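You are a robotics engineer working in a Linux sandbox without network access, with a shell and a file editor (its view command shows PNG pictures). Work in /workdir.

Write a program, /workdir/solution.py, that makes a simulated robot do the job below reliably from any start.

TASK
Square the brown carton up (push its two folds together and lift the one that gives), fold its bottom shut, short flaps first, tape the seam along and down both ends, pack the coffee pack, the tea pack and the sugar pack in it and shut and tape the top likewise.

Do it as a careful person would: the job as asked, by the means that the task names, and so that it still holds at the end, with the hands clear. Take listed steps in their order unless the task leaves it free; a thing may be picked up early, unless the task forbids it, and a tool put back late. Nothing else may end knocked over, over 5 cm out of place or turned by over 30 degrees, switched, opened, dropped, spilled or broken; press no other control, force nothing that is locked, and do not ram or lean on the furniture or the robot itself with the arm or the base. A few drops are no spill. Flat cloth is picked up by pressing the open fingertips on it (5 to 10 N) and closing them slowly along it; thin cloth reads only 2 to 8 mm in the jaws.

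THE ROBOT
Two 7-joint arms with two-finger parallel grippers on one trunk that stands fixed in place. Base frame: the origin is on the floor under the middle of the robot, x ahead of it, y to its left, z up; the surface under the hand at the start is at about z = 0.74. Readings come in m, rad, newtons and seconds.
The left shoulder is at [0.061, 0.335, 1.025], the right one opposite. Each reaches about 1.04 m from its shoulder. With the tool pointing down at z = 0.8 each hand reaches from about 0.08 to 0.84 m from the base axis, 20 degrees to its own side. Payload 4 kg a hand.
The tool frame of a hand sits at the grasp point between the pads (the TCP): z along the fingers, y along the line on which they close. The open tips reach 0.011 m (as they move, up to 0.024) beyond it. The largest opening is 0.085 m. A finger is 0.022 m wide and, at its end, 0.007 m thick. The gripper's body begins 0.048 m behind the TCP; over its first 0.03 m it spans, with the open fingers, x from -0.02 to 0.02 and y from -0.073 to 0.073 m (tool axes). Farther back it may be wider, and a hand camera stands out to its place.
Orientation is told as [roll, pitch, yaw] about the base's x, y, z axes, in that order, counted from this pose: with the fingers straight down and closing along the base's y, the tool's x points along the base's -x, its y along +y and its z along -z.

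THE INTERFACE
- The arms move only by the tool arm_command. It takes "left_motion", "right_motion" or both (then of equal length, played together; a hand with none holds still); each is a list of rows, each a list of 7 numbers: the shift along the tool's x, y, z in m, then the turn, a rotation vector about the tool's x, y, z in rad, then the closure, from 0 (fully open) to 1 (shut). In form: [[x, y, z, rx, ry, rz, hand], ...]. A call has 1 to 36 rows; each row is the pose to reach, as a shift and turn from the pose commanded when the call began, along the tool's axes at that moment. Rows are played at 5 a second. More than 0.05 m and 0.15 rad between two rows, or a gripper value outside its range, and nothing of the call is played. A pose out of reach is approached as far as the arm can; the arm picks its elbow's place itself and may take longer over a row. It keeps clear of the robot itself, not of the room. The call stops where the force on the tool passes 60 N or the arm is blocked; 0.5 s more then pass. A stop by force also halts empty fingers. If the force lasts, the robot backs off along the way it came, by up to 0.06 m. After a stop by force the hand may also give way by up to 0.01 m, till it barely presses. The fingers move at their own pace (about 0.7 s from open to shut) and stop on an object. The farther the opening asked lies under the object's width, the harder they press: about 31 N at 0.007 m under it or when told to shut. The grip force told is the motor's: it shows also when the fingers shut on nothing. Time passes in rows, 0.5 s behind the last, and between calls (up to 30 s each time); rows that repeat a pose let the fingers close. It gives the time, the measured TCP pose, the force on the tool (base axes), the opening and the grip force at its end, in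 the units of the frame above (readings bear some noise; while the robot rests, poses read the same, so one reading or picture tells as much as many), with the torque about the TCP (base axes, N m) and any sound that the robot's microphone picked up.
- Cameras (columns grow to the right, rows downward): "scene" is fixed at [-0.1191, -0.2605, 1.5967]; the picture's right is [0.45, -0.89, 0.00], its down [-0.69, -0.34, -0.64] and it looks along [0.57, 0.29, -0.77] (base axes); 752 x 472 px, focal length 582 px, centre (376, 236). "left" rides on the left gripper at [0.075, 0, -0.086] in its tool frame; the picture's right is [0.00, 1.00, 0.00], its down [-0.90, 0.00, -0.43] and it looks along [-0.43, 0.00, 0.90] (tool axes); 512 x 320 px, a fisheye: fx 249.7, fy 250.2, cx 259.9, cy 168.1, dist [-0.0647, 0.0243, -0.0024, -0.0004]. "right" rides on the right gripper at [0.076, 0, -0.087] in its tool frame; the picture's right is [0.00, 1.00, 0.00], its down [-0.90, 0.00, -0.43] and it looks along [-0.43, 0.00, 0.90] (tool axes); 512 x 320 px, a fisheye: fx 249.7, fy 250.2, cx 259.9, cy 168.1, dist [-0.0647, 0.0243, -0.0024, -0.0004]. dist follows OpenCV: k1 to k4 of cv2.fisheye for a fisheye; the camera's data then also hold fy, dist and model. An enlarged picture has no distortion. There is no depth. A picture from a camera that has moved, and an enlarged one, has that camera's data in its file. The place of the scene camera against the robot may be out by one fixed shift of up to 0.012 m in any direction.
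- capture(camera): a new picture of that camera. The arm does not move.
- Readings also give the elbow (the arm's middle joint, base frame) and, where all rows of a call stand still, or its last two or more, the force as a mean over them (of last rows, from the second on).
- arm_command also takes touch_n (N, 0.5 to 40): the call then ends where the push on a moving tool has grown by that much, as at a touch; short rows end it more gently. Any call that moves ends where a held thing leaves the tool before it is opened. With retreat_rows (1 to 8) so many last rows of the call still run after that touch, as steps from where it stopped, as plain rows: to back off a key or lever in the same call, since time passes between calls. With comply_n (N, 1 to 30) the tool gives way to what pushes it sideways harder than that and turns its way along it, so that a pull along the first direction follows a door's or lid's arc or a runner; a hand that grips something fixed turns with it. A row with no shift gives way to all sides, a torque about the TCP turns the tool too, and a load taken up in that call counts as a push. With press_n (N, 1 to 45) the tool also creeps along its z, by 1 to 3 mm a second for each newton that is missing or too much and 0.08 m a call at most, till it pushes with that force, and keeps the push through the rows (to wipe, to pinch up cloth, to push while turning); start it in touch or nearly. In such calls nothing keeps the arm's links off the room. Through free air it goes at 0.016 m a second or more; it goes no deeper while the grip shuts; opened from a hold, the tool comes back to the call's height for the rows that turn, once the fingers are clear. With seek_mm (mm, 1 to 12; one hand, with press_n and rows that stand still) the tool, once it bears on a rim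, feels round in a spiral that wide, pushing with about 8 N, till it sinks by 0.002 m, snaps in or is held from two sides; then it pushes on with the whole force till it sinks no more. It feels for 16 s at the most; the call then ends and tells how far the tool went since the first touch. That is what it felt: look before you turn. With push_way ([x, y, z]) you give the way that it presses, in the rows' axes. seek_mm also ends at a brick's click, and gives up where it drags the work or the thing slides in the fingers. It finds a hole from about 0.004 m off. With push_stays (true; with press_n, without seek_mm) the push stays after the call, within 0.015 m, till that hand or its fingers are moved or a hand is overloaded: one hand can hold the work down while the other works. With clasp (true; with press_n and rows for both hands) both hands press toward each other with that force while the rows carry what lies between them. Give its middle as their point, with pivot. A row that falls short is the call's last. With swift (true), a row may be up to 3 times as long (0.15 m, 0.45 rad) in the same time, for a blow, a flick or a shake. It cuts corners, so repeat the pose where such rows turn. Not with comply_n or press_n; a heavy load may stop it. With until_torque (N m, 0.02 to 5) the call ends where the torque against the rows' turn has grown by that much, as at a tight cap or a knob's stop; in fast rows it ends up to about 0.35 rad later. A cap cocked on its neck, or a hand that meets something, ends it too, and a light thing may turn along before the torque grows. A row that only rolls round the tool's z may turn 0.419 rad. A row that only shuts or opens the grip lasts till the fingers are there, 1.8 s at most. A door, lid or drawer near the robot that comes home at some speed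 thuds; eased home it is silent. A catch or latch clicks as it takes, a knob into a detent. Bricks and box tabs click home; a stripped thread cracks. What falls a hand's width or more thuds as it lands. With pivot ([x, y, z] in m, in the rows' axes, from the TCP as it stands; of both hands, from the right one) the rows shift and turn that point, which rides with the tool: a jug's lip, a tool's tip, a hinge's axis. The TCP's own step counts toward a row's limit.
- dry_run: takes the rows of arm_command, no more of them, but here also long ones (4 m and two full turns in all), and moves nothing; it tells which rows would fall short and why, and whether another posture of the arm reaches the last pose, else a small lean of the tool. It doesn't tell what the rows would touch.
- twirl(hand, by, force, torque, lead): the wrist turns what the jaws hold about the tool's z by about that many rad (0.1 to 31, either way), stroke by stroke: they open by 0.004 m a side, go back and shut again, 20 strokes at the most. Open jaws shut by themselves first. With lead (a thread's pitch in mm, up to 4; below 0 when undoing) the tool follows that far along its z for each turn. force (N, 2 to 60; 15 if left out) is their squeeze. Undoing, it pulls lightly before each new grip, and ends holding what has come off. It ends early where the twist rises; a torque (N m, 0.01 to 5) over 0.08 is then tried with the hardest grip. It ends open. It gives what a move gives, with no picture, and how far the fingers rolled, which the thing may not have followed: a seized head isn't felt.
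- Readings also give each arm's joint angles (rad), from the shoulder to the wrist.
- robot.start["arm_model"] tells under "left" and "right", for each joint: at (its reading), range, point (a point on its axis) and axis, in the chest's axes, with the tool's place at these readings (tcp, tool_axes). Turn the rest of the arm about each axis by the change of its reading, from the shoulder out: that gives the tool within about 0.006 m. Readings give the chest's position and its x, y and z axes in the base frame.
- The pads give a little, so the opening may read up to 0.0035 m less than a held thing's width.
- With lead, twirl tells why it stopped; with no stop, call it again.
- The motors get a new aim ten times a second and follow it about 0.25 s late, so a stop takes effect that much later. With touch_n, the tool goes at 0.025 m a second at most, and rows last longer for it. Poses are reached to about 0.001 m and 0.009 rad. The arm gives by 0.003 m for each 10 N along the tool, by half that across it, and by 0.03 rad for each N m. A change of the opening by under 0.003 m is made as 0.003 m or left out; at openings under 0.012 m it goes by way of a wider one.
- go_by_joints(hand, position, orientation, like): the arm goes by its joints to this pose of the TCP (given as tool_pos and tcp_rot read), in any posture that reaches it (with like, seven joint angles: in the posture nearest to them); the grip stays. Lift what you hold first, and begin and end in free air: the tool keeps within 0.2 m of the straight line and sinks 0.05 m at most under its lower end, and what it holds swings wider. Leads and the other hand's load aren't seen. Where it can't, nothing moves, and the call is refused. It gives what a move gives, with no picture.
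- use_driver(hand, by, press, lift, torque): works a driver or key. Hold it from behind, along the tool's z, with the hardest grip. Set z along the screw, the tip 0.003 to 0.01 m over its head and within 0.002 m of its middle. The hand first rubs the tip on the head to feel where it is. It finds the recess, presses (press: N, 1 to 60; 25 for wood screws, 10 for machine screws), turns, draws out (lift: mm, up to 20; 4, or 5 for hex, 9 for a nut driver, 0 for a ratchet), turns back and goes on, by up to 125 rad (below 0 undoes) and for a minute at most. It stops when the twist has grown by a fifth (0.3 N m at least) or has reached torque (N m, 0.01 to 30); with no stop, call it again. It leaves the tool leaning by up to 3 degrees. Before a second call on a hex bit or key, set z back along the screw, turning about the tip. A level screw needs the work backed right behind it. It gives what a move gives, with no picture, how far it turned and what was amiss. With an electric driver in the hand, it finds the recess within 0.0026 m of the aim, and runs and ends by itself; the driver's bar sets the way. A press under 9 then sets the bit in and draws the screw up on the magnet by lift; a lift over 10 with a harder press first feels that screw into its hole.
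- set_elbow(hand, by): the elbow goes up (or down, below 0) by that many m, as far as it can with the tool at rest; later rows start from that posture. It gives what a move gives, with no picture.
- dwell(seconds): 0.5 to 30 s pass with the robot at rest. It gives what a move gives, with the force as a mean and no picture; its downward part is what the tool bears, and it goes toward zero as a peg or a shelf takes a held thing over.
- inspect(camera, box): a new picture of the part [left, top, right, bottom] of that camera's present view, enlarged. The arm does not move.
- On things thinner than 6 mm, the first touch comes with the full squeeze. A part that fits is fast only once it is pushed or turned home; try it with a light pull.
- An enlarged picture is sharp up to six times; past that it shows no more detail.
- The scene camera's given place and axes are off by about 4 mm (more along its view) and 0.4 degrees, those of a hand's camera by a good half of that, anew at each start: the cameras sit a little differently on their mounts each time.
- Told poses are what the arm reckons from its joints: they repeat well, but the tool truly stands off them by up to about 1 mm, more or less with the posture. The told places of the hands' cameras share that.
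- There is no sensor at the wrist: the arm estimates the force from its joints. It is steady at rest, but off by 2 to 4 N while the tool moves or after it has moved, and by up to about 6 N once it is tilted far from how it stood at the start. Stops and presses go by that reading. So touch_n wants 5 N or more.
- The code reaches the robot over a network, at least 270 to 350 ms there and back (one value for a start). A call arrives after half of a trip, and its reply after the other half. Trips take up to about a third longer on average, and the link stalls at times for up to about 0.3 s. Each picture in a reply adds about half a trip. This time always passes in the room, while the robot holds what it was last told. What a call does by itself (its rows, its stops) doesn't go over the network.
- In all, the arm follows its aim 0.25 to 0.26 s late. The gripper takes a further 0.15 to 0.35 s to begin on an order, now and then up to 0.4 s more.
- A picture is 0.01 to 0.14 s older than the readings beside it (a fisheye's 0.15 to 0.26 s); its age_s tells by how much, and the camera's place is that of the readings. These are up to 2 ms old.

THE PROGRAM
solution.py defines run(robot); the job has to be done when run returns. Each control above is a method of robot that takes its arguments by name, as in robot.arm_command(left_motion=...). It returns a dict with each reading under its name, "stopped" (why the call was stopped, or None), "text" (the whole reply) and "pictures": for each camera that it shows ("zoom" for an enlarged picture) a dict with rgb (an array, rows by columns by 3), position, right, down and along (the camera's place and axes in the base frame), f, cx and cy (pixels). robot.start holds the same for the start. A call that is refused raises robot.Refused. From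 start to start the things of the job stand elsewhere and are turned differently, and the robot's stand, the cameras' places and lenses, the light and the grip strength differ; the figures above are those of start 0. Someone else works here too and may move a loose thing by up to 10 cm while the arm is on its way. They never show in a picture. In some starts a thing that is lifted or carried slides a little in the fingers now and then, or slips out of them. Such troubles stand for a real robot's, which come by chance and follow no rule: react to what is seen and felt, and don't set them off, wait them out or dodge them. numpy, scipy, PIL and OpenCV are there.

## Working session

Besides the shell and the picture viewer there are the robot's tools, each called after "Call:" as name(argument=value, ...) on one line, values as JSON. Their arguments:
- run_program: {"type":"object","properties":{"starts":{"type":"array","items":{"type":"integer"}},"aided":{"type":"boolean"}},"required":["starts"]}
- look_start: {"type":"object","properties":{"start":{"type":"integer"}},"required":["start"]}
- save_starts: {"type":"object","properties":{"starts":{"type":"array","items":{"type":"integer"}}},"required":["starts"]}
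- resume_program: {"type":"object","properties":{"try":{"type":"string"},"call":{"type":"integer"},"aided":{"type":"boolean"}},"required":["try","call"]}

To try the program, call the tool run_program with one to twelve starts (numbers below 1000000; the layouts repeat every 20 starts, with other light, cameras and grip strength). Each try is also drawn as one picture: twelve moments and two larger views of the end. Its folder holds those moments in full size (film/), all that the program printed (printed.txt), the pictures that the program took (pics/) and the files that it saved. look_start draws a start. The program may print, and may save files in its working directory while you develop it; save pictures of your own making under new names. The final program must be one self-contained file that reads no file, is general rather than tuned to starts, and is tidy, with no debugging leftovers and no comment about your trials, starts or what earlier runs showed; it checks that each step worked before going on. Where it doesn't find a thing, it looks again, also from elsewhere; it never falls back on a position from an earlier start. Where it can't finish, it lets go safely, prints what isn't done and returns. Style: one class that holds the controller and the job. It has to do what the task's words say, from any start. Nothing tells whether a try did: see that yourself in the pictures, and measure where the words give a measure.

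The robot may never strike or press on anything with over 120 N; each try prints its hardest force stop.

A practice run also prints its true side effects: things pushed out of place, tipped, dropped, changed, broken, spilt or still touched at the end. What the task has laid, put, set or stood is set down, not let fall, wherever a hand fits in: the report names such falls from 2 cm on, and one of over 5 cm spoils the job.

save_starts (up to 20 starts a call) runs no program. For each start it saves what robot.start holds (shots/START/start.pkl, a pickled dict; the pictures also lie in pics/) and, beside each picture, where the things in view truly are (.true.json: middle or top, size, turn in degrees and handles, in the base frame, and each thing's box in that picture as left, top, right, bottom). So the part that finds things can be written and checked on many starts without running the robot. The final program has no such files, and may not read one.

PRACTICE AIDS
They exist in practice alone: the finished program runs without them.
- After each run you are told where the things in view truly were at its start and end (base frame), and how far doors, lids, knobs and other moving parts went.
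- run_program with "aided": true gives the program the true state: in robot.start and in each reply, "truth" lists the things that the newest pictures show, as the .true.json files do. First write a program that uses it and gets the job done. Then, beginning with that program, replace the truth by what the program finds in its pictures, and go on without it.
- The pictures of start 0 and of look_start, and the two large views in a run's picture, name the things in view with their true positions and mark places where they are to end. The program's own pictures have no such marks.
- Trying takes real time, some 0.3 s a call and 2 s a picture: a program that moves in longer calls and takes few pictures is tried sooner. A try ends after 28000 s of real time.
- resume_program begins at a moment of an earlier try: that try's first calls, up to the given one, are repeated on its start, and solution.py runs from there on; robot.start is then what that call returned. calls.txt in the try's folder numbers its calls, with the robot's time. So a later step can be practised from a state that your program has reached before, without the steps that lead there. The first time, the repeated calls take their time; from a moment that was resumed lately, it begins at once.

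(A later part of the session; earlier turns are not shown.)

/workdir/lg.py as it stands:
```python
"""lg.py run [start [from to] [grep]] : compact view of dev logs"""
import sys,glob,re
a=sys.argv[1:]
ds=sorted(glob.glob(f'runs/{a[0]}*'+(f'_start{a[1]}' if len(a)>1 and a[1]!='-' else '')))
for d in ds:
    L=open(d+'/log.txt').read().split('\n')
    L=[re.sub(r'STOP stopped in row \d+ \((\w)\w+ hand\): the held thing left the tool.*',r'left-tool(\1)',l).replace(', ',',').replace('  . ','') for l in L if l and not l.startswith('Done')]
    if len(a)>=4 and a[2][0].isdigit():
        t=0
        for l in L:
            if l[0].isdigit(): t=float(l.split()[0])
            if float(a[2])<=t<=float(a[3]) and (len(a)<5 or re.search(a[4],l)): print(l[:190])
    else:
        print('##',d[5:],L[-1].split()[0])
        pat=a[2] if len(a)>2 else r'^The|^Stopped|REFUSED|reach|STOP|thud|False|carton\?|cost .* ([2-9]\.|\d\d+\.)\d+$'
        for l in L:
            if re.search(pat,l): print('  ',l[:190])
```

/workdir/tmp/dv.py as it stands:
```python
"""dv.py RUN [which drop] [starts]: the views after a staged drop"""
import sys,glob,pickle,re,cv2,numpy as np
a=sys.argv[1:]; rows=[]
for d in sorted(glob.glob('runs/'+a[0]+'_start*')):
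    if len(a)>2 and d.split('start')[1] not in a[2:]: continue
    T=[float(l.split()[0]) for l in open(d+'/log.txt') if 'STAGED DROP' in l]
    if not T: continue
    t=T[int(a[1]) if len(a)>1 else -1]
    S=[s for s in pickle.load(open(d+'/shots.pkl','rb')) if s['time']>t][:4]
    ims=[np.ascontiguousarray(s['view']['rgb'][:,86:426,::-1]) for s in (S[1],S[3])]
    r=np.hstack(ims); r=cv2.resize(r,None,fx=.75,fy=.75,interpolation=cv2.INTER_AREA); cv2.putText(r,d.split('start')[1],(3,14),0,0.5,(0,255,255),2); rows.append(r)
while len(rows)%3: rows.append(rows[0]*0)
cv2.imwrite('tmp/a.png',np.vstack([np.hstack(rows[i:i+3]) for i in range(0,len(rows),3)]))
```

Call:
run_program(starts=[420,422,423,425,427,428,429,431], aided=true)

```text
start 420: the program ran to its end; ended at 1832 s after 667 calls; force stops 0; side effects: none; picture: runs/079_start420/film.png
truly, at the start (base frame, m): brown carton middle [0.347, 0.003, 0.742], turned -96.0 degrees; coffee pack middle [0.525, 0.168, 0.76], turned -167.0 degrees; brown carton inside top [0.303, 0.008, 0.813], turned -96.0 degrees; tea pack middle [0.363, 0.199, 0.759], turned -129.0 degrees; sugar pack middle [0.533, 0.272, 0.756], turned 118.0 degrees; carton leaflet middle [0.706, -0.094, 0.873], turned -94.0 degrees; brown carton back top flap middle [0.417, -0.146, 0.751], turned to 0.0 degrees (shut 90.0, open 0.0); brown carton front top flap middle [0.433, -0.007, 0.742], turned to 0.0 degrees (shut 90.0, open 0.0); brown carton left top flap middle [0.432, 0.024, 0.748], turned to 0.0 degrees (shut 90.0, open 0.0); brown carton right top flap middle [0.41, -0.175, 0.744], turned to -0.0 degrees (shut 90.0, open 0.0); brown carton back wall middle [0.331, -0.136, 0.751], turned to 178.0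 degrees (shut 90.0, open 0.0); brown carton left wall middle [0.35, 0.033, 0.748], turned to 2.0 degrees (shut 90.0, open 0.0); brown carton right wall middle [0.328, -0.166, 0.744], turned to 2.0 degrees (shut 90.0, open 0.0); red tape gun middle [0.405, -0.36, 0.769], turned 6.0 degrees; serving board middle [0.43, 0.515, 0.748], turned -90.0 degrees; brown carton back bottom flap middle [0.245, -0.126, 0.751], turned to 0.0 degrees (shut 90.0, open 0.0)
truly, at the end (base frame, m): brown carton middle [0.544, -0.052, 0.793], turned 4.0 degrees; brown carton left top flap middle [0.483, -0.128, 0.84], turned to 89.6 degrees (shut 90.0, open 0.0); brown carton front top flap middle [0.546, -0.088, 0.844], turned to 89.6 degrees (shut 90.0, open 0.0); brown carton left wall middle [0.447, -0.131, 0.793], turned to 89.5 degrees (shut 90.0, open 0.0); brown carton back top flap middle [0.552, -0.16, 0.844], turned to 89.0 degrees (shut 90.0, open 0.0)
truly, parts that move: brown carton back top flap turns from 90 (shut) to 0 (open) degrees: 0 at the start, -0.1 to 91.4 on the way, 89 at the end; brown carton front top flap turns from 90 (shut) to 0 (open) degrees: 0 at the start, -1.7 to 90.3 on the way, 89.6 at the end; brown carton left top flap turns from 90 (shut) to 0 (open) degrees: 0 at the start, 0 to 105.2 on the way, 89.6 at the end; brown carton right top flap turns from 90 (shut) to 0 (open) degrees: -0 at the start, -0 to 106.5 on the way, 89.6 at the end; brown carton back wall turns from 90 (shut) to 0 (open) degrees: 178 at the start, 45.4 to 178 on the way, 90.5 at the end; brown carton left wall turns from 90 (shut) to 0 (open) degrees: 2 at the start, 2 to 134.6 on the way, 89.5 at the end; brown carton right wall turns from 90 (shut) to 0 (open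) degrees: 2 at the start, 2 to 134.6 on the way, 89.5 at the end; brown carton back bottom flap turns from 90 (shut) to 0 (open) degrees: 0 at the start, 0 to 90.3 on the way, 89.8 at the end
The hands look for the tape gun, because of a staged drop.
The hands look for the tape gun, because of a staged drop.
The hands look for the tape gun, because of a staged drop.
Stopped, because the gun is nowhere to be seen. Not done: tape the top; extra

start 422: the program ran to its end; ended at 706 s after 270 calls; force stops 0; side effects: none; picture: runs/079_start422/film.png
truly, at the start (base frame, m): brown carton middle [0.597, -0.014, 0.742], turned -86.0 degrees; coffee pack middle [0.437, 0.176, 0.76], turned 91.0 degrees; brown carton inside top [0.552, -0.017, 0.813], turned -86.0 degrees; tea pack middle [0.696, 0.23, 0.759], turned -75.0 degrees; sugar pack middle [0.563, 0.228, 0.756], turned -179.0 degrees; brown carton back bottom flap middle [0.52, -0.16, 0.751], turned to 0.0 degrees (shut 90.0, open 0.0); brown carton back wall middle [0.607, -0.154, 0.751], turned to 178.0 degrees (shut 90.0, open 0.0); brown carton right bottom flap middle [0.526, -0.189, 0.744], turned to -0.0 degrees (shut 90.0, open 0.0); brown carton front bottom flap middle [0.511, -0.02, 0.742], turned to 0.0 degrees (shut 90.0, open 0.0); brown carton right wall middle [0.609, -0.184, 0.744], turned to 2.0 degrees (shut 90.0, open 0.0); brown carton left bottom flap middle [0.513, 0.01, 0.748], turned to 0.0 degrees (shut 90.0, open 0.0); brown carton left wall middle [0.595, 0.016, 0.748], turned to 2.0 degrees (shut 90.0, open 0.0); brown carton back top flap middle [0.693, -0.148, 0.751], turned to 0.0 degrees (shut 90.0, open 0.0); brown carton right top flap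 middle [0.691, -0.178, 0.744], turned to -0.0 degrees (shut 90.0, open 0.0); brown carton front top flap middle [0.683, -0.008, 0.742], turned to 0.0 degrees (shut 90.0, open 0.0); brown carton left top flap middle [0.677, 0.022, 0.748], turned to 0.0 degrees (shut 90.0, open 0.0)
truly, at the end (base frame, m): brown carton middle [0.431, 0.109, 0.861], turned 146.0 degrees; coffee pack middle [0.626, 0.325, 0.76], turned -180.0 degrees; brown carton inside top [0.391, 0.05, 0.906], turned 146.0 degrees; tea pack middle [0.696, 0.23, 0.759], turned -75.0 degrees; sugar pack middle [0.563, 0.228, 0.756], turned -179.0 degrees; brown carton back bottom flap middle [0.361, 0.017, 0.934], turned to 52.5 degrees (shut 90.0, open 0.0); brown carton front bottom flap middle [0.415, 0.086, 0.934], turned to 53.1 degrees (shut 90.0, open 0.0); brown carton right bottom flap middle [0.332, 0.087, 0.909], turned to 88.7 degrees (shut 90.0, open 0.0); brown carton left bottom flap middle [0.444, 0.016, 0.909], turned to 88.9 degrees (shut 90.0, open 0.0); brown carton back wall middle [0.345, -0.006, 0.861], turned to 92.8 degrees (shut 90.0, open 0.0); brown carton right wall middle [0.303, 0.108, 0.861], turned to 87.2 degrees (shut 90.0, open 0.0); brown carton left wall middle [0.473, -0.005, 0.861], turned to 87.2 degrees (shut 90.0, open 0.0); brown carton back top flap middle [0.346, -0.006, 0.775], turned to 0.7 degrees (shut 90.0, open 0.0); brown carton left top flap middle [0.472, -0.005, 0.779], turned to 1.0 degrees (shut 90.0, open 0.0); red tape gun middle [0.605, -0.074, 0.796], turned -172.0 degrees
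truly, parts that move: brown carton back bottom flap turns from 90 (shut) to 0 (open) degrees: 0 at the start, 0 to 90.3 on the way, 52.5 at the end; brown carton back wall turns from 90 (shut) to 0 (open) degrees: 178 at the start, 46.8 to 178 on the way, 92.8 at the end; brown carton right bottom flap turns from 90 (shut) to 0 (open) degrees: -0 at the start, -0 to 147.1 on the way, 88.7 at the end; brown carton front bottom flap turns from 90 (shut) to 0 (open) degrees: 0 at the start, 0 to 90.3 on the way, 53.1 at the end; brown carton right wall turns from 90 (shut) to 0 (open) degrees: 2 at the start, 2 to 133.2 on the way, 87.2 at the end; brown carton left bottom flap turns from 90 (shut) to 0 (open) degrees: 0 at the start, 0 to 149 on the way, 88.9 at the end; brown carton left wall turns from 90 (shut) to 0 (open) degrees: 2 at the start, 2 to 133.2 on the way, 87.2 at the end; brown carton back top flap turns from 90 (shut) to 0 (open) degrees: 0 at the start, -0.3 to 0.8 on the way, 0.7 at the end
The hands look for the tape gun, because of a staged drop.
Stopped, because the gun is nowhere to be seen. Not done: tape the bottom; turn the carton upright; pack the coffee, the tea and the sugar; fold the top shut; tape the top; extra

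start 423: the program ran to its end; ended at 2509 s after 914 calls; force stops 0; side effects: none; picture: runs/079_start423/film.png
truly, at the start (base frame, m): brown carton middle [0.479, -0.249, 0.742], turned -82.0 degrees; coffee pack middle [0.444, 0.13, 0.76], turned -164.0 degrees; brown carton inside top [0.434, -0.256, 0.813], turned -82.0 degrees; tea pack middle [0.608, -0.086, 0.759], turned 145.0 degrees; sugar pack middle [0.475, -0.058, 0.756], turned 156.0 degrees; red tape gun middle [0.521, -0.583, 0.769], turned 1.0 degrees; brown carton back wall middle [0.499, -0.388, 0.751], turned to 178.0 degrees (shut 90.0, open 0.0); brown carton back bottom flap middle [0.413, -0.4, 0.751], turned to 0.0 degrees (shut 90.0, open 0.0); serving board middle [0.53, 0.365, 0.748], turned -90.0 degrees; brown carton back top flap middle [0.584, -0.375, 0.751], turned to 0.0 degrees (shut 90.0, open 0.0); brown carton left top flap middle [0.556, -0.208, 0.748], turned to 0.0 degrees (shut 90.0, open 0.0); brown carton left wall middle [0.474, -0.219, 0.748], turned to 2.0 degrees (shut 90.0, open 0.0); brown carton front top flap middle [0.564, -0.237, 0.742], turned to 0.0 degrees (shut 90.0, open 0.0); brown carton front bottom flap middle [0.393, -0.261, 0.742], turned to 0.0 degrees (shut 90.0, open 0.0); brown carton left bottom flap middle [0.393, -0.231, 0.748], turned to 0.0 degrees (shut 90.0, open 0.0)
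truly, at the end (base frame, m): brown carton middle [0.521, -0.143, 0.792], turned -91.0 degrees; brown carton right top flap middle [0.447, -0.211, 0.839], turned to 89.9 degrees (shut 90.0, open 0.0); brown carton left top flap middle [0.452, -0.079, 0.839], turned to 89.9 degrees (shut 90.0, open 0.0); brown carton right wall middle [0.448, -0.247, 0.792], turned to 87.4 degrees (shut 90.0, open 0.0); brown carton left wall middle [0.451, -0.043, 0.792], turned to 87.4 degrees (shut 90.0, open 0.0); brown carton back top flap middle [0.413, -0.148, 0.843], turned to 90.2 degrees (shut 90.0, open 0.0); brown carton front top flap middle [0.486, -0.143, 0.843], turned to 90.2 degrees (shut 90.0, open 0.0); brown carton back wall middle [0.378, -0.147, 0.792], turned to 92.6 degrees (shut 90.0, open 0.0); red tape gun middle [0.519, -0.587, 0.769], turned 1.0 degrees
truly, parts that move: brown carton back wall turns from 90 (shut) to 0 (open) degrees: 178 at the start, 45 to 178 on the way, 92.6 at the end; brown carton back bottom flap turns from 90 (shut) to 0 (open) degrees: 0 at the start, 0 to 90.3 on the way, 90 at the end; brown carton back top flap turns from 90 (shut) to 0 (open) degrees: 0 at the start, -0.4 to 90.8 on the way, 90.2 at the end; brown carton left top flap turns from 90 (shut) to 0 (open) degrees: 0 at the start, 0 to 105.5 on the way, 89.9 at the end; brown carton left wall turns from 90 (shut) to 0 (open) degrees: 2 at the start, 2 to 135 on the way, 87.4 at the end; brown carton front top flap turns from 90 (shut) to 0 (open) degrees: 0 at the start, -0.4 to 90.3 on the way, 90.2 at the end; brown carton front bottom flap turns from 90 (shut) to 0 (open) degrees: 0 at the start, 0 to 90.4 on the way, 90 at the end; brown carton left bottom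 flap turns from 90 (shut) to 0 (open) degrees: 0 at the start, 0 to 148.3 on the way, 89.7 at the end
The hands look for the tape gun, because of a staged drop.
The hands look for the tape gun, because of a staged drop.
The hands look for the tape gun, because of a staged drop.
The hands look for the tape gun, because of a staged drop.

start 425: the program ran to its end; ended at 2309 s after 824 calls; force stops 0; side effects: none; picture: runs/079_start425/film.png
truly, at the start (base frame, m): brown carton middle [0.446, -0.056, 0.742], turned -76.0 degrees; coffee pack middle [0.324, 0.219, 0.76], turned 125.0 degrees; brown carton inside top [0.403, -0.067, 0.813], turned -76.0 degrees; tea pack middle [0.453, 0.131, 0.759], turned -40.0 degrees; sugar pack middle [0.668, 0.156, 0.756], turned 117.0 degrees; brown carton back bottom flap middle [0.396, -0.212, 0.751], turned to 0.0 degrees (shut 90.0, open 0.0); brown carton back wall middle [0.48, -0.191, 0.751], turned to 178.0 degrees (shut 90.0, open 0.0); brown carton right bottom flap middle [0.407, -0.241, 0.744], turned to -0.0 degrees (shut 90.0, open 0.0); brown carton right wall middle [0.487, -0.221, 0.744], turned to 2.0 degrees (shut 90.0, open 0.0); brown carton back top flap middle [0.564, -0.17, 0.751], turned to 0.0 degrees (shut 90.0, open 0.0); brown carton front bottom flap middle [0.362, -0.077, 0.742], turned to 0.0 degrees (shut 90.0, open 0.0); brown carton left bottom flap middle [0.359, -0.047, 0.748], turned to 0.0 degrees (shut 90.0, open 0.0); brown carton left wall middle [0.438, -0.026, 0.748], turned to 2.0 degrees (shut 90.0, open 0.0); brown carton right top flap middle [0.567, -0.2, 0.744], turned to -0.0 degrees (shut 90.0, open 0.0); brown carton front top flap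 middle [0.53, -0.035, 0.742], turned to 0.0 degrees (shut 90.0, open 0.0); brown carton left top flap middle [0.518, -0.006, 0.748], turned to 0.0 degrees (shut 90.0, open 0.0)
truly, at the end (base frame, m): brown carton middle [0.461, 0.027, 0.792], turned 0.0 degrees; brown carton front top flap middle [0.461, -0.009, 0.843], turned to 90.2 degrees (shut 90.0, open 0.0); brown carton back top flap middle [0.467, -0.081, 0.843], turned to 90.1 degrees (shut 90.0, open 0.0); brown carton right top flap middle [0.53, -0.046, 0.839], turned to 89.9 degrees (shut 90.0, open 0.0); brown carton left top flap middle [0.398, -0.044, 0.839], turned to 89.9 degrees (shut 90.0, open 0.0); brown carton back wall middle [0.468, -0.117, 0.792], turned to 92.7 degrees (shut 90.0, open 0.0); brown carton right wall middle [0.566, -0.044, 0.792], turned to 87.3 degrees (shut 90.0, open 0.0); brown carton left wall middle [0.362, -0.045, 0.792], turned to 87.3 degrees (shut 90.0, open 0.0); red tape gun middle [0.459, -0.406, 0.769], turned 1.0 degrees; carton leaflet middle [0.766, -0.149, 0.873], turned -92.0 degrees
truly, parts that move: brown carton back bottom flap turns from 90 (shut) to 0 (open) degrees: 0 at the start, 0 to 90.3 on the way, 90 at the end; brown carton back wall turns from 90 (shut) to 0 (open) degrees: 178 at the start, 45 to 178 on the way, 92.7 at the end; brown carton right bottom flap turns from 90 (shut) to 0 (open) degrees: -0 at the start, -0 to 149.4 on the way, 89.7 at the end; brown carton right wall turns from 90 (shut) to 0 (open) degrees: 2 at the start, 2 to 135 on the way, 87.3 at the end; brown carton back top flap turns from 90 (shut) to 0 (open) degrees: 0 at the start, -0.4 to 90.8 on the way, 90.1 at the end; brown carton front bottom flap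 turns from 90 (shut) to 0 (open) degrees: 0 at the start, 0 to 90.3 on the way, 90 at the end; brown carton left bottom flap turns from 90 (shut) to 0 (open) degrees: 0 at the start, 0 to 148.6 on the way, 89.7 at the end; brown carton left wall turns from 90 (shut) to 0 (open) degrees: 2 at the start, 2 to 135 on the way, 87.3 at the end
The hands look for the tape gun, because of a staged drop.
The hands look for the tape gun, because of a staged drop.
The hands look for the tape gun, because of a staged drop.
Stopped, because the carton does not stay at the work spot. Not done: tape the top; extra

start 427: the program ran to its end; ended at 519 s after 195 calls; force stops 0; side effects: carton left is still touched; picture: runs/079_start427/film.png
truly, at the start (base frame, m): brown carton middle [0.493, -0.123, 0.742], turned -54.0 degrees; coffee pack middle [0.43, 0.086, 0.76], turned -125.0 degrees; brown carton inside top [0.456, -0.149, 0.813], turned -54.0 degrees; tea pack middle [0.608, 0.074, 0.759], turned 173.0 degrees; sugar pack middle [0.652, 0.199, 0.756], turned 62.0 degrees; brown carton back bottom flap middle [0.504, -0.287, 0.751], turned to 0.0 degrees (shut 90.0, open 0.0); brown carton right bottom flap middle [0.524, -0.31, 0.744], turned to -0.0 degrees (shut 90.0, open 0.0); brown carton back wall middle [0.574, -0.237, 0.751], turned to 178.0 degrees (shut 90.0, open 0.0); serving board middle [0.58, 0.415, 0.748], turned -90.0 degrees; brown carton front bottom flap middle [0.422, -0.173, 0.742], turned to 0.0 degrees (shut 90.0, open 0.0); brown carton right wall middle [0.591, -0.262, 0.744], turned to 2.0 degrees (shut 90.0, open 0.0); brown carton left bottom flap middle [0.408, -0.147, 0.748], turned to 0.0 degrees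 (shut 90.0, open 0.0); brown carton left wall middle [0.475, -0.099, 0.748], turned to 2.0 degrees (shut 90.0, open 0.0); brown carton back top flap middle [0.644, -0.187, 0.751], turned to 0.0 degrees (shut 90.0, open 0.0); brown carton left top flap middle [0.542, -0.051, 0.748], turned to 0.0 degrees (shut 90.0, open 0.0); brown carton front top flap middle [0.563, -0.073, 0.742], turned to 0.0 degrees (shut 90.0, open 0.0)
truly, at the end (base frame, m): brown carton middle [0.247, -0.097, 0.801], turned 3.0 degrees; coffee pack middle [0.43, 0.086, 0.76], turned -125.0 degrees; tea pack middle [0.628, 0.085, 0.759], turned 180.0 degrees; sugar pack middle [0.652, 0.199, 0.756], turned 62.0 degrees; brown carton right wall middle [0.315, -0.022, 0.876], turned to 88.1 degrees (shut 90.0, open 0.0); brown carton right top flap middle [0.375, -0.022, 0.82], turned to 1.3 degrees (shut 90.0, open 0.0); brown carton right bottom flap middle [0.256, -0.022, 0.882], turned to 89.1 degrees (shut 90.0, open 0.0); red tape gun middle [0.605, -0.087, 0.769], turned -151.0 degrees; brown carton back wall middle [0.246, 0.046, 0.801], turned to 91.9 degrees (shut 90.0, open 0.0); brown carton back top flap middle [0.31, 0.046, 0.743], turned to 0.5 degrees (shut 90.0, open 0.0); brown carton back bottom flap middle [0.193, 0.018, 0.851], turned to 52.5 degrees (shut 90.0, open 0.0); brown carton front bottom flap middle [0.192, -0.069, 0.85], turned to 51.6 degrees (shut 90.0, open 0.0)
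truly, parts that move: brown carton back bottom flap turns from 90 (shut) to 0 (open) degrees: 0 at the start, 0 to 90.3 on the way, 52.5 at the end; brown carton right bottom flap turns from 90 (shut) to 0 (open) degrees: -0 at the start, -0 to 150.3 on the way, 89.1 at the end; brown carton back wall turns from 90 (shut) to 0 (open) degrees: 178 at the start, 45 to 178 on the way, 91.9 at the end; brown carton front bottom flap turns from 90 (shut) to 0 (open) degrees: 0 at the start, 0 to 90.3 on the way, 51.6 at the end; brown carton right wall turns from 90 (shut) to 0 (open) degrees: 2 at the start, 2 to 135 on the way, 88.1 at the end; brown carton left bottom flap turns from 90 (shut) to 0 (open) degrees: 0 at the start, 0 to 148.8 on the way, 88.3 at the end; brown carton left wall turns from 90 (shut) to 0 (open) degrees: 2 at the start, 2 to 135 on the way, 87.2 at the end; brown carton back top flap turns from 90 (shut) to 0 (open) degrees: 0 at the start, -0.1 to 0.5 on the way, 0.5 at the end
The hands look for the tape gun, because of a staged drop.
Stopped, because the carton does not stand as it should. Not done: tape the bottom; turn the carton upright; pack the coffee, the tea and the sugar; fold the top shut; tape the top; extra

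start 428: the program ran to its end; ended at 2396 s after 841 calls; force stops 0; side effects: none; picture: runs/079_start428/film.png
truly, at the start (base frame, m): brown carton middle [0.551, -0.068, 0.742], turned -81.0 degrees; coffee pack middle [0.409, 0.087, 0.76], turned 87.0 degrees; brown carton inside top [0.507, -0.075, 0.813], turned -81.0 degrees; tea pack middle [0.469, 0.196, 0.759], turned -149.0 degrees; sugar pack middle [0.679, 0.097, 0.756], turned -84.0 degrees; brown carton back bottom flap middle [0.489, -0.22, 0.751], turned to 0.0 degrees (shut 90.0, open 0.0); brown carton right bottom flap middle [0.497, -0.249, 0.744], turned to -0.0 degrees (shut 90.0, open 0.0); brown carton front bottom flap middle [0.466, -0.082, 0.742], turned to 0.0 degrees (shut 90.0, open 0.0); brown carton left bottom flap middle [0.465, -0.051, 0.748], turned to 0.0 degrees (shut 90.0, open 0.0); brown carton back wall middle [0.574, -0.206, 0.751], turned to 178.0 degrees (shut 90.0, open 0.0); brown carton right wall middle [0.579, -0.236, 0.744], turned to 2.0 degrees (shut 90.0, open 0.0); brown carton left wall middle [0.546, -0.038, 0.748], turned to 2.0 degrees (shut 90.0, open 0.0); serving board middle [0.53, 0.465, 0.748], turned -90.0 degrees; brown carton left top flap middle [0.628, -0.025, 0.748], turned to 0.0 degrees (shut 90.0, open 0.0); brown carton back top flap middle [0.659, -0.192, 0.751], turned to 0.0 degrees (shut 90.0, open 0.0); red tape gun middle [0.555, -0.404, 0.769], turned 26.0 degrees
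truly, at the end (base frame, m): brown carton middle [0.522, -0.028, 0.792], turned -91.0 degrees; brown carton right top flap middle [0.449, -0.094, 0.839], turned to 89.8 degrees (shut 90.0, open 0.0); brown carton left top flap middle [0.451, 0.038, 0.839], turned to 89.8 degrees (shut 90.0, open 0.0); brown carton right wall middle [0.448, -0.13, 0.792], turned to 89.1 degrees (shut 90.0, open 0.0); brown carton left wall middle [0.451, 0.074, 0.792], turned to 89.1 degrees (shut 90.0, open 0.0); brown carton back top flap middle [0.414, -0.029, 0.843], turned to 90.0 degrees (shut 90.0, open 0.0); brown carton front top flap middle [0.486, -0.028, 0.843], turned to 90.1 degrees (shut 90.0, open 0.0); brown carton back wall middle [0.378, -0.028, 0.792], turned to 90.9 degrees (shut 90.0, open 0.0); red tape gun middle [0.557, -0.4, 0.769], turned 25.0 degrees
truly, parts that move: brown carton back bottom flap turns from 90 (shut) to 0 (open) degrees: 0 at the start, 0 to 90.4 on the way, 90 at the end; brown carton right bottom flap turns from 90 (shut) to 0 (open) degrees: -0 at the start, -0 to 151.2 on the way, 89.7 at the end; brown carton front bottom flap turns from 90 (shut) to 0 (open) degrees: 0 at the start, 0 to 90.4 on the way, 90 at the end; brown carton left bottom flap turns from 90 (shut) to 0 (open) degrees: 0 at the start, 0 to 149.8 on the way, 89.7 at the end; brown carton back wall turns from 90 (shut) to 0 (open) degrees: 178 at the start, 45 to 178 on the way, 90.9 at the end; brown carton right wall turns from 90 (shut) to 0 (open) degrees: 2 at the start, 2 to 135 on the way, 89.1 at the end; brown carton left wall turns from 90 (shut) to 0 (open) degrees: 2 at the start, 2 to 135 on the way, 89.1 at the end; brown carton left top flap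 turns from 90 (shut) to 0 (open) degrees: 0 at the start, 0 to 105.1 on the way, 89.8 at the end
The hands look for the tape gun, because of a staged drop.
The hands look for the tape gun, because of a staged drop.
The hands look for the tape gun, because of a staged drop.
The hands look for the tape gun, because of a staged drop.

start 429: the program ran to its end; ended at 2079 s after 755 calls; force stops 0; side effects: tape gun is still touched; picture: runs/079_start429/film.png
truly, at the start (base frame, m): brown carton middle [0.442, -0.033, 0.742], turned -54.0 degrees; coffee pack middle [0.518, 0.15, 0.76], turned -46.0 degrees; brown carton inside top [0.406, -0.059, 0.813], turned -54.0 degrees; tea pack middle [0.654, 0.247, 0.759], turned 115.0 degrees; sugar pack middle [0.639, 0.12, 0.756], turned 24.0 degrees; brown carton back bottom flap middle [0.455, -0.196, 0.751], turned to 0.0 degrees (shut 90.0, open 0.0); brown carton back wall middle [0.524, -0.146, 0.751], turned to 178.0 degrees (shut 90.0, open 0.0); brown carton right bottom flap middle [0.476, -0.218, 0.744], turned to -0.0 degrees (shut 90.0, open 0.0); brown carton front bottom flap middle [0.372, -0.084, 0.742], turned to 0.0 degrees (shut 90.0, open 0.0); brown carton left bottom flap middle [0.357, -0.057, 0.748], turned to 0.0 degrees (shut 90.0, open 0.0); brown carton left wall middle [0.424, -0.008, 0.748], turned to 2.0 degrees (shut 90.0, open 0.0); brown carton back top flap middle [0.594, -0.095, 0.751], turned to 0.0 degrees (shut 90.0, open 0.0); brown carton front top flap middle [0.511, 0.018, 0.742], turned to 0.0 degrees (shut 90.0, open 0.0); brown carton left top flap middle [0.491, 0.04, 0.748], turned to 0.0 degrees (shut 90.0, open 0.0); serving board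 middle [0.53, 0.465, 0.748], turned -90.0 degrees; carton leaflet middle [0.822, -0.099, 0.873], turned -91.0 degrees
truly, at the end (base frame, m): brown carton middle [0.45, -0.015, 0.792], turned -1.0 degrees; brown carton front top flap middle [0.449, -0.05, 0.843], turned to 90.1 degrees (shut 90.0, open 0.0); brown carton left top flap middle [0.384, -0.084, 0.839], turned to 89.8 degrees (shut 90.0, open 0.0); brown carton back top flap middle [0.451, -0.123, 0.843], turned to 90.1 degrees (shut 90.0, open 0.0); brown carton right top flap middle [0.516, -0.089, 0.839], turned to 89.8 degrees (shut 90.0, open 0.0); brown carton left wall middle [0.348, -0.084, 0.792], turned to 88.7 degrees (shut 90.0, open 0.0); brown carton back wall middle [0.45, -0.158, 0.792], turned to 91.3 degrees (shut 90.0, open 0.0); brown carton right wall middle [0.552, -0.089, 0.792], turned to 88.7 degrees (shut 90.0, open 0.0)
truly, parts that move: brown carton back bottom flap turns from 90 (shut) to 0 (open) degrees: 0 at the start, 0 to 90.3 on the way, 90 at the end; brown carton back wall turns from 90 (shut) to 0 (open) degrees: 178 at the start, 45 to 178 on the way, 91.3 at the end; brown carton right bottom flap turns from 90 (shut) to 0 (open) degrees: -0 at the start, -0 to 148.7 on the way, 89.7 at the end; brown carton front bottom flap turns from 90 (shut) to 0 (open) degrees: 0 at the start, 0 to 90.3 on the way, 90 at the end; brown carton left bottom flap turns from 90 (shut) to 0 (open) degrees: 0 at the start, 0 to 149.2 on the way, 89.7 at the end; brown carton left wall turns from 90 (shut) to 0 (open) degrees: 2 at the start, 2 to 135 on the way, 88.7 at the end; brown carton back top flap turns from 90 (shut) to 0 (open) degrees: 0 at the start, -0.5 to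 91.1 on the way, 90.1 at the end; brown carton front top flap turns from 90 (shut) to 0 (open) degrees: 0 at the start, -0.6 to 90.3 on the way, 90.1 at the end
The hands look for the tape gun, because of a staged drop.
The hands look for the tape gun, because of a staged drop.
The hands look for the tape gun, because of a staged drop.
Stopped, because the gun is nowhere to be seen. Not done: tape the top; extra

start 431: the program ran to its end; ended at 2572 s after 958 calls; force stops 0; side effects: none; picture: runs/079_start431/film.png
truly, at the start (base frame, m): coffee pack middle [0.476, 0.045, 0.76], turned -29.0 degrees; brown carton inside top [0.609, -0.109, 0.813], turned -131.0 degrees; tea pack middle [0.638, 0.101, 0.759], turned -83.0 degrees; sugar pack middle [0.743, 0.047, 0.756], turned 76.0 degrees; brown carton left bottom flap middle [0.6, -0.062, 0.748], turned to 0.0 degrees (shut 90.0, open 0.0); brown carton back bottom flap middle [0.485, -0.187, 0.751], turned to 0.0 degrees (shut 90.0, open 0.0); brown carton back wall middle [0.55, -0.244, 0.751], turned to 178.0 degrees (shut 90.0, open 0.0); brown carton right bottom flap middle [0.469, -0.212, 0.744], turned to -0.0 degrees (shut 90.0, open 0.0); brown carton right wall middle [0.531, -0.267, 0.744], turned to 2.0 degrees (shut 90.0, open 0.0); brown carton front bottom flap middle [0.578, -0.082, 0.742], turned to 0.0 degrees (shut 90.0, open 0.0); serving board middle [0.63, 0.365, 0.748], turned -90.0 degrees; brown carton back top flap middle [0.615, -0.301, 0.751], turned to 0.0 degrees (shut 90.0, open 0.0); brown carton right top flap middle [0.593, -0.321, 0.744], turned to -0.0 degrees (shut 90.0, open 0.0); brown carton left wall middle [0.662, -0.116, 0.748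], turned to 2.0 degrees (shut 90.0, open 0.0); brown carton front top flap middle [0.708, -0.196, 0.742], turned to 0.0 degrees (shut 90.0, open 0.0); red tape gun middle [0.599, -0.511, 0.769], turned 10.0 degrees
truly, at the end (base frame, m): brown carton middle [0.534, -0.139, 0.792], turned 178.0 degrees; brown carton front top flap middle [0.535, -0.103, 0.843], turned to 90.2 degrees (shut 90.0, open 0.0); brown carton left top flap middle [0.6, -0.071, 0.839], turned to 89.8 degrees (shut 90.0, open 0.0); brown carton back top flap middle [0.533, -0.031, 0.843], turned to 90.2 degrees (shut 90.0, open 0.0); brown carton right top flap middle [0.468, -0.063, 0.839], turned to 89.9 degrees (shut 90.0, open 0.0); brown carton left wall middle [0.636, -0.071, 0.792], turned to 87.9 degrees (shut 90.0, open 0.0); red tape gun middle [0.741, -0.215, 0.767], turned -100.0 degrees; brown carton back wall middle [0.534, 0.005, 0.792], turned to 92.1 degrees (shut 90.0, open 0.0); brown carton right wall middle [0.432, -0.063, 0.792], turned to 87.9 degrees (shut 90.0, open 0.0); carton leaflet middle [0.896, -0.244, 0.873], turned -96.0 degrees; serving board middle [0.63, 0.365, 0.748], turned -90.0 degrees
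truly, parts that move: brown carton left bottom flap turns from 90 (shut) to 0 (open) degrees: 0 at the start, 0 to 147.8 on the way, 89.7 at the end; brown carton back bottom flap turns from 90 (shut) to 0 (open) degrees: 0 at the start, 0 to 90.3 on the way, 90 at the end; brown carton back wall turns from 90 (shut) to 0 (open) degrees: 178 at the start, 45 to 178 on the way, 92.1 at the end; brown carton right bottom flap turns from 90 (shut) to 0 (open) degrees: -0 at the start, -0 to 148.3 on the way, 89.7 at the end; brown carton right wall turns from 90 (shut) to 0 (open) degrees: 2 at the start, 2 to 135 on the way, 87.9 at the end; brown carton front bottom flap turns from 90 (shut) to 0 (open) degrees: 0 at the start, 0 to 90.3 on the way, 90 at the end; brown carton back top flap turns from 90 (shut) to 0 (open) degrees: 0 at the start, -0.4 to 90.3 on the way, 90.2 at the end; brown carton right top flap turns from 90 (shut) to 0 (open) degrees: -0 at the start, -0 to 106.2 on the way, 89.9 at the end
The hands look for the tape gun, because of a staged drop.
The hands look for the tape gun, because the right hand lost what it held.
The hands look for the tape gun, because the right hand lost what it held.
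The hands look for the tape gun, because of a staged drop.
The hands look for the tape gun, because of a staged drop.
The hands look for the tape gun, because the tape gun is not in the jaws.
The hands look for the tape gun, because the tape gun is not in the jaws.
The hands look for the tape gun, because the tape gun is not in the jaws.
The hands look for the tape gun, because the tape gun is not in the jaws.
The hands look for the tape gun, because the tape gun is not in the jaws.
The hands look for the tape gun, because the tape gun is not in the jaws.
Stopped, because no unbroken strip of tape could be laid. Not done: tape the top; extra
```

```bash
cd /workdir && python3 lg.py 079 - 'STAGED|>> (lay|turn|make)|^Stopped|lost what' | cut -c1-100 | awk '{k=$2$3$4$5; if(k!=p) print; p=k}'; python3 tmp/dv.py 079 -1 420 422 425 427 429 431
```

```text
## 079_start420 Stopped,because
   584 STAGED DROP home 15 31 [ 0.021 -0.366  0.169]
   610 >> make_way [[0.249,-0.293,0.769]] -51.0 0
   650 >> make_way [[0.317,-0.387,0.79]] 6.0 1
   873 STAGED DROP home 20 31 [ 0.012 -0.363  0.126]
   900 >> make_way [[0.347,-0.305,0.769]] -47.0 0
   934 >> make_way [[0.316,-0.388,0.788]] 6.0 0
   1488 STAGED DROP back 3 11 [-0.017 -0.073  0.324]
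   1571 >> lay_gun_over 25 [[0.281,-0.034,0.855]] -157.0 94
   1714 >> lay_gun_over 25 [[0.461,-0.188,0.86]] -146.0 90
   Stopped,because the gun is nowhere to be seen. Not done: tape the top; extra
## 079_start422 Stopped,because
   480 STAGED DROP behind 13 21 [ 0.161 -0.112  0.217]
   Stopped,because the gun is nowhere to be seen. Not done: tape the bottom; turn the carton upright
## 079_start423 2508
   493 STAGED DROP behind 3 21 [ 0.059 -0.273  0.218]
   519 >> lay_gun_over -14 [[0.556,-0.294,0.772]] -139.0 90
   519 >> make_way [[0.556,-0.294,0.772]] -139.0 90
   637 >> make_way [[0.558,-0.331,0.769]] -158.0 0
   689 >> make_way [[0.424,-0.606,0.788]] 2.0 0
   1015 STAGED DROP behind 1 20 [ 0.034 -0.316  0.217]
   1067 >> lay_gun_over 50 [[0.429,-0.461,0.908]] 165.0 90
   1134 >> make_way [[0.64,-0.292,0.769]] -154.0 0
   1183 >> make_way [[0.425,-0.605,0.79]] 1.0 1
   1826 STAGED DROP back 4 11 [-0.015 -0.119  0.312]
   1851 >> make_way [[0.612,-0.283,0.769]] -175.0 0
   1904 >> make_way [[0.425,-0.605,0.789]] 1.0 0
   2118 STAGED DROP home 5 31 [ 0.02  -0.378  0.225]
   2145 >> lay_gun_over -14 [[0.526,-0.567,0.772]] 161.0 90
   2145 >> make_way [[0.526,-0.567,0.772]] 161.0 90
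   2238 >> lay_gun_over 25 [[0.543,-0.538,0.873]] 116.0 90
   2306 >> make_way [[0.427,-0.606,0.761]] 101.0 176
   2306 >> turn_gun_over [[0.427,-0.606,0.761]] 101.0 176
   2390 >> make_way [[0.449,-0.543,0.769]] 90.0 0
   2430 >> make_way [[0.424,-0.606,0.789]] 2.0 0
## 079_start425 Stopped,because
   473 STAGED DROP behind 9 21 [ 0.138 -0.167  0.219]
   499 >> lay_gun_over 50 [[0.504,-0.194,0.908]] -144.0 90
   567 >> make_way [[0.452,-0.149,0.769]] -103.0 0
   613 >> make_way [[0.365,-0.425,0.789]] 1.0 0
   942 STAGED DROP behind 1 21 [ 0.033 -0.336  0.216]
   968 >> lay_gun_over 50 [[0.425,-0.373,0.908]] -179.0 90
   1031 >> make_way [[0.571,-0.533,0.761]] 136.0 176
   1031 >> turn_gun_over [[0.571,-0.533,0.761]] 136.0 176
   1117 >> lay_gun_over 15 [[0.449,-0.42,0.769]] 91.0 0
   1171 >> make_way [[0.449,-0.42,0.769]] 91.0 0
   1211 >> make_way [[0.365,-0.424,0.789]] 1.0 0
   1896 STAGED DROP back 1 11 [-0.033 -0.038  0.36 ]
   1922 >> make_way [[0.404,-0.176,0.761]] 158.0 176
   1980 >> turn_gun_over [[0.404,-0.176,0.761]] 158.0 176
   2056 >> make_way [[0.451,-0.44,0.769]] 90.0 0
   2095 >> make_way [[0.365,-0.424,0.789]] 0.0 0
   Stopped,because the carton does not stay at the work spot. Not done: tape the top; extra
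## 079_start427 Stopped,because
   465 STAGED DROP behind 14 21 [ 0.163 -0.07   0.22 ]
   490 >> make_way [[0.678,-0.026,0.769]] -151.0 0
   Stopped,because the carton does not stand as it should. Not done: tape the bottom; turn the carto
## 079_start428 2395
   567 STAGED DROP home 5 35 [ 0.02  -0.378  0.225]
   592 >> lay_gun_over 50 [[0.447,-0.397,0.908]] -173.0 90
   658 >> make_way [[0.616,-0.511,0.761]] 140.0 176
   658 >> turn_gun_over [[0.616,-0.511,0.761]] 140.0 176
   746 >> make_way [[0.449,-0.395,0.769]] 91.0 0
   786 >> make_way [[0.478,-0.457,0.788]] 25.0 0
   1062 STAGED DROP home 17 35 [ 0.048 -0.369  0.159]
   1089 >> make_way [[0.367,-0.33,0.769]] -45.0 0
   1124 >> make_way [[0.48,-0.456,0.789]] 25.0 0
   1668 STAGED DROP swing 34 35 [ 0.02  -0.321  0.216]
   1694 >> make_way [[0.517,-0.229,0.761]] -90.0 176
   1713 >> turn_gun_over [[0.517,-0.229,0.761]] -90.0 176
   1779 >> make_way [[0.448,-0.417,0.769]] 90.0 0
   1820 >> make_way [[0.48,-0.457,0.787]] 25.0 0
   2141 STAGED DROP back 4 11 [-0.01  -0.12   0.311]
   2167 >> make_way [[0.559,-0.1,0.769]] -175.0 0
   2262 >> make_way [[0.479,-0.456,0.788]] 25.0 0
## 079_start429 Stopped,because
   510 STAGED DROP back 6 12 [ 0.005 -0.151  0.357]
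   535 >> make_way [[0.665,-0.282,0.765]] -149.0 178
   535 >> turn_gun_over [[0.665,-0.282,0.765]] -149.0 178
   640 >> make_way [[0.45,-0.56,0.769]] 90.0 0
   682 >> make_way [[0.511,-0.451,0.796]] -6.0 7
   906 STAGED DROP swing 15 29 [ 0.05  -0.363  0.169]
   932 >> make_way [[0.332,-0.369,0.769]] -47.0 0
   965 >> make_way [[0.51,-0.451,0.796]] -7.0 7
   1603 STAGED DROP back 2 11 [-0.025 -0.063  0.342]
   1629 >> lay_gun_over -14 [[0.615,-0.093,1.019]] 86.0 91
   1629 >> make_way [[0.615,-0.093,1.019]] 86.0 91
   1712 >> lay_gun_over 0 [[0.308,-0.252,0.759]] 129.0 128
   1712 >> make_way [[0.308,-0.252,0.759]] 129.0 128
   1796 >> lay_gun_over 0 [[0.366,-0.316,0.762]] 165.0 126
   1796 >> make_way [[0.366,-0.316,0.762]] 165.0 126
   1864 >> lay_gun_over 0 [[0.374,-0.329,0.763]] 171.0 126
   1864 >> make_way [[0.374,-0.329,0.763]] 171.0 126
   1922 >> lay_gun_over -14 [[0.374,-0.329,0.763]] 171.0 126
   1922 >> make_way [[0.374,-0.329,0.763]] 171.0 126
   1992 >> lay_gun_over 0 [[0.377,-0.336,0.763]] 174.0 126
   1992 >> make_way [[0.377,-0.336,0.763]] 174.0 126
   Stopped,because the gun is nowhere to be seen. Not done: tape the top; extra
## 079_start431 Stopped,because
   583 STAGED DROP behind 9 21 [ 0.137 -0.171  0.219]
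   610 >> lay_gun_over 50 [[0.626,-0.221,0.908]] -160.0 90
   674 >> make_way [[0.65,-0.174,0.769]] -123.0 0
   722 >> make_way [[0.51,-0.547,0.79]] 9.0 1
   The hands look for the tape gun,because the right hand lost what it held.
   1099 >> make_way [[0.519,-0.46,0.769]] -29.0 0
   1136 >> make_way [[0.509,-0.548,0.789]] 10.0 0
   The hands look for the tape gun,because the right hand lost what it held.
   1214 >> make_way [[0.485,-0.4,0.769]] -50.0 0
   1248 >> make_way [[0.509,-0.548,0.787]] 10.0 1
   1858 STAGED DROP swing 21 32 [ 0.029 -0.38   0.192]
   1884 >> make_way [[0.621,-0.259,0.761]] -76.0 176
   1904 >> turn_gun_over [[0.621,-0.259,0.761]] -76.0 176
   1969 >> make_way [[0.534,-0.492,0.769]] 90.0 0
   2010 >> make_way [[0.509,-0.548,0.79]] 10.0 1
   2302 STAGED DROP behind 10 17 [ 0.157 -0.132  0.222]
   2328 >> make_way [[0.555,-0.398,1.009]] -97.0 90
   2328 >> turn_gun_over [[0.555,-0.398,1.009]] -97.0 90
   2374 >> make_way [[0.775,-0.127,0.761]] -100.0 176
   2374 >> turn_gun_over [[0.775,-0.127,0.761]] -100.0 176
   2417 >> make_way [[0.775,-0.127,0.761]] -100.0 176
   2417 >> turn_gun_over [[0.775,-0.127,0.761]] -100.0 176
   2461 >> make_way [[0.775,-0.127,0.761]] -100.0 176
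   2461 >> turn_gun_over [[0.775,-0.127,0.761]] -100.0 176
   2504 >> make_way [[0.775,-0.127,0.761]] -100.0 176
   2504 >> turn_gun_over [[0.775,-0.127,0.761]] -100.0 176
   2549 >> make_way [[0.775,-0.127,0.761]] -100.0 176
   2549 >> turn_gun_over [[0.775,-0.127,0.761]] -100.0 176
   Stopped,because no unbroken strip of tape could be laid. Not done: tape the top; extra
```

View /workdir/tmp/a.png

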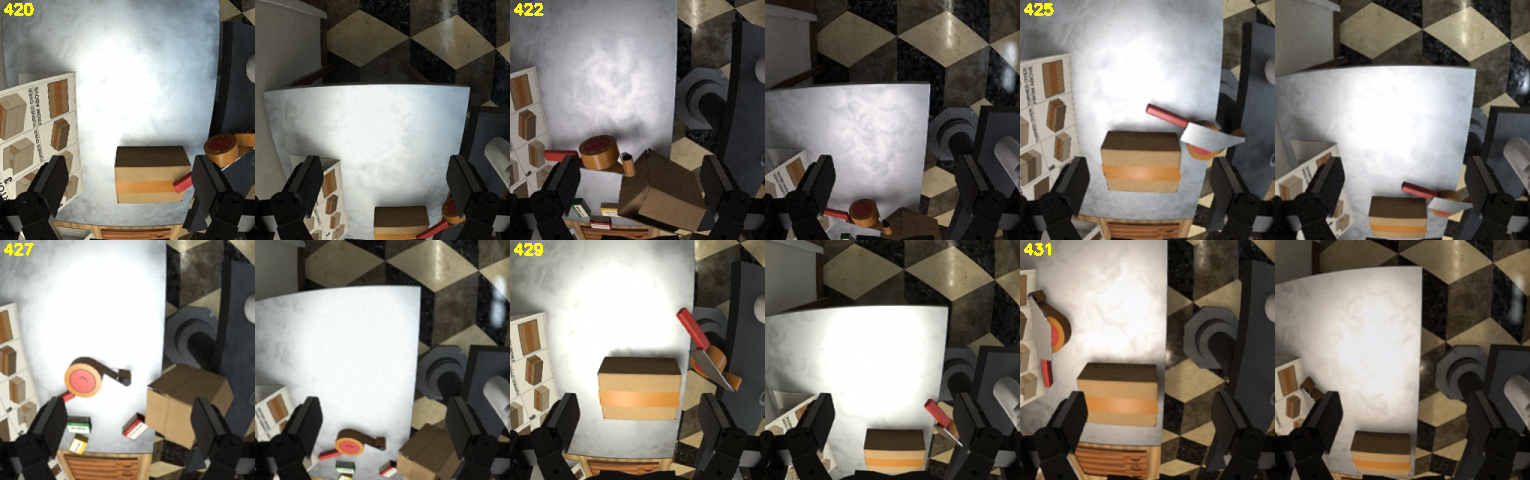

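```bash
cd /workdir; python3 lg.py 079 425 2095 2310 | grep -v "^.* cost" | cut -c1-180 | head -40
```

```text
2095 lay_gun_down r[0.4264,-0.4236,0.9403] F[0.0,0.5,0.3] w0.0508
2095 >> make_way [[0.365,-0.424,0.789]] 0.0 0
2100 find gun True [0.495,-0.395,0.008] [1.0,0.21] err [-1.2,1.1] -0.5
2113 carton [0.4973,-0.0202,0.1442] [0.47,0.08,0.08,0.36,0.35,0.37,0.34,0.17,0.7,1.0,0.7,1.0,0.41,0.29,0.37,1.0,0.72,1.0,0.41,0.66,0.69,0.7,0.67,0.63] true [0.484,0.052,0.792] 8 bt
2137 swivel l[0.482,0.0871,0.8322] F[0.3,-0.5,1.0] w0.06 r[0.5132,-0.1283,0.8326] F[1.2,-0.1,-0.6] w0.0605
2139 clasp l[0.4855,0.065,0.8315] F[-3.3,10.6,1.1] w0.06 r[0.5109,-0.1063,0.8306] F[2.9,-9.5,-0.4] w0.0605
2142 swivel l[0.4519,0.0411,0.8314] F[-0.1,9.4,2.1] w0.0605 r[0.4504,-0.1306,0.8307] F[3.4,-8.9,-0.6] w0.0605
2143 swivel l[0.4501,0.0514,0.8325] F[-2.1,-0.2,1.3] w0.06 r[0.4497,-0.1408,0.8315] F[0.1,0.8,-0.4] w0.0605
2145 swivel l[0.4766,0.1226,0.9619] F[-2.7,-0.6,1.4] w0.06 r[0.5176,-0.1628,0.962] F[0.8,-0.6,-0.2] w0.0605
2168 carton [0.4801,-0.0453,0.0246] [1.0,0.63,0.62,0.62,0.72,0.74] true [0.476,0.027,0.792] 0 bbf=90 btf=90 bw=93 fbf=90 ftf=90 lbf=90 ltf=90 lw=87 rtf=90 rw=87
2191 swivel l[0.4768,0.0637,0.8318] F[-2.3,-0.4,0.9] w0.06 r[0.4826,-0.1541,0.8316] F[0.4,-0.9,0.8] w0.0605
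2193 clasp l[0.4792,0.0415,0.8312] F[-0.9,11.9,2.2] w0.06 r[0.4829,-0.1313,0.8313] F[1.9,-9.9,0.0] w0.0605
2196 swivel l[0.4506,0.0413,0.8309] F[-0.9,11.1,-1.2] w0.06 r[0.4508,-0.1309,0.8315] F[2.1,-10.4,-0.1] w0.06
2197 swivel l[0.4503,0.0511,0.8325] F[-1.5,0.8,-0.2] w0.06 r[0.4499,-0.1405,0.8317] F[-0.5,0.5,-0.9] w0.0605
2200 swivel l[0.4766,0.0994,0.9617] F[-1.3,0.3,1.1] w0.06 r[0.4834,-0.1897,0.962] F[-0.4,-0.3,-0.4] w0.0605
2222 carton [0.4729,-0.0453,0.0227] [1.0,0.62,0.62,0.6,0.71,0.73] true [0.469,0.027,0.792] 0 bbf=90 btf=90 bw=93 fbf=90 ftf=90 lbf=90 ltf=90 lw=87 rtf=90 rw=87
2246 swivel l[0.4706,0.0636,0.8324] F[-0.3,-1.1,0.6] w0.06 r[0.4746,-0.1544,0.8316] F[-0.1,-0.3,-0.7] w0.0605
2247 clasp l[0.472,0.0416,0.8314] F[-2.6,9.9,2.4] w0.06 r[0.4762,-0.1314,0.8313] F[0.5,-10.5,-0.7] w0.0605
2250 swivel l[0.4507,0.041,0.8314] F[-3.4,9.1,1.8] w0.06 r[0.4506,-0.1314,0.8307] F[2.5,-9.4,-1.9] w0.0605
2251 swivel l[0.4496,0.0512,0.832] F[0.1,1.5,0.4] w0.06 r[0.4503,-0.1416,0.832] F[-0.2,0.9,-0.5] w0.0605
2254 swivel l[0.4698,0.0994,0.9613] F[-0.3,-0.7,1.2] w0.06 r[0.476,-0.1898,0.9623] F[-0.4,0.2,-0.1] w0.0605
2276 carton [0.4686,-0.0457,0.0248] [1.0,0.61,0.61,0.61,0.72,0.74] true [0.465,0.027,0.792] 0 bbf=90 btf=90 bw=93 fbf=90 ftf=90 lbf=90 ltf=90 lw=87 rtf=90 rw=87
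2299 swivel l[0.4661,0.0633,0.8325] F[-0.4,-0.2,0.2] w0.06 r[0.4714,-0.1545,0.8318] F[-0.3,-0.4,0.4] w0.0605
2301 clasp l[0.4675,0.0411,0.8315] F[-1.2,9.9,0.9] w0.06 r[0.4714,-0.132,0.831] F[1.5,-10.8,-0.7] w0.0605
2304 swivel l[0.4515,0.0412,0.8318] F[-0.5,8.1,2.5] w0.06 r[0.4512,-0.1307,0.8309] F[2.6,-10.4,-0.9] w0.0605
2305 swivel l[0.4502,0.0509,0.8319] F[-0.9,-0.9,-0.6] w0.06 r[0.4504,-0.1409,0.832] F[0.3,-0.6,0.7] w0.0605
2308 swivel l[0.4648,0.0991,0.9619] F[-3.5,0.5,0.9] w0.06 r[0.4726,-0.1899,0.9621] F[0.6,-0.8,0.7] w0.0605
Stopped,because the carton does not stay at the work spot. Not done: tape the top; extra
```

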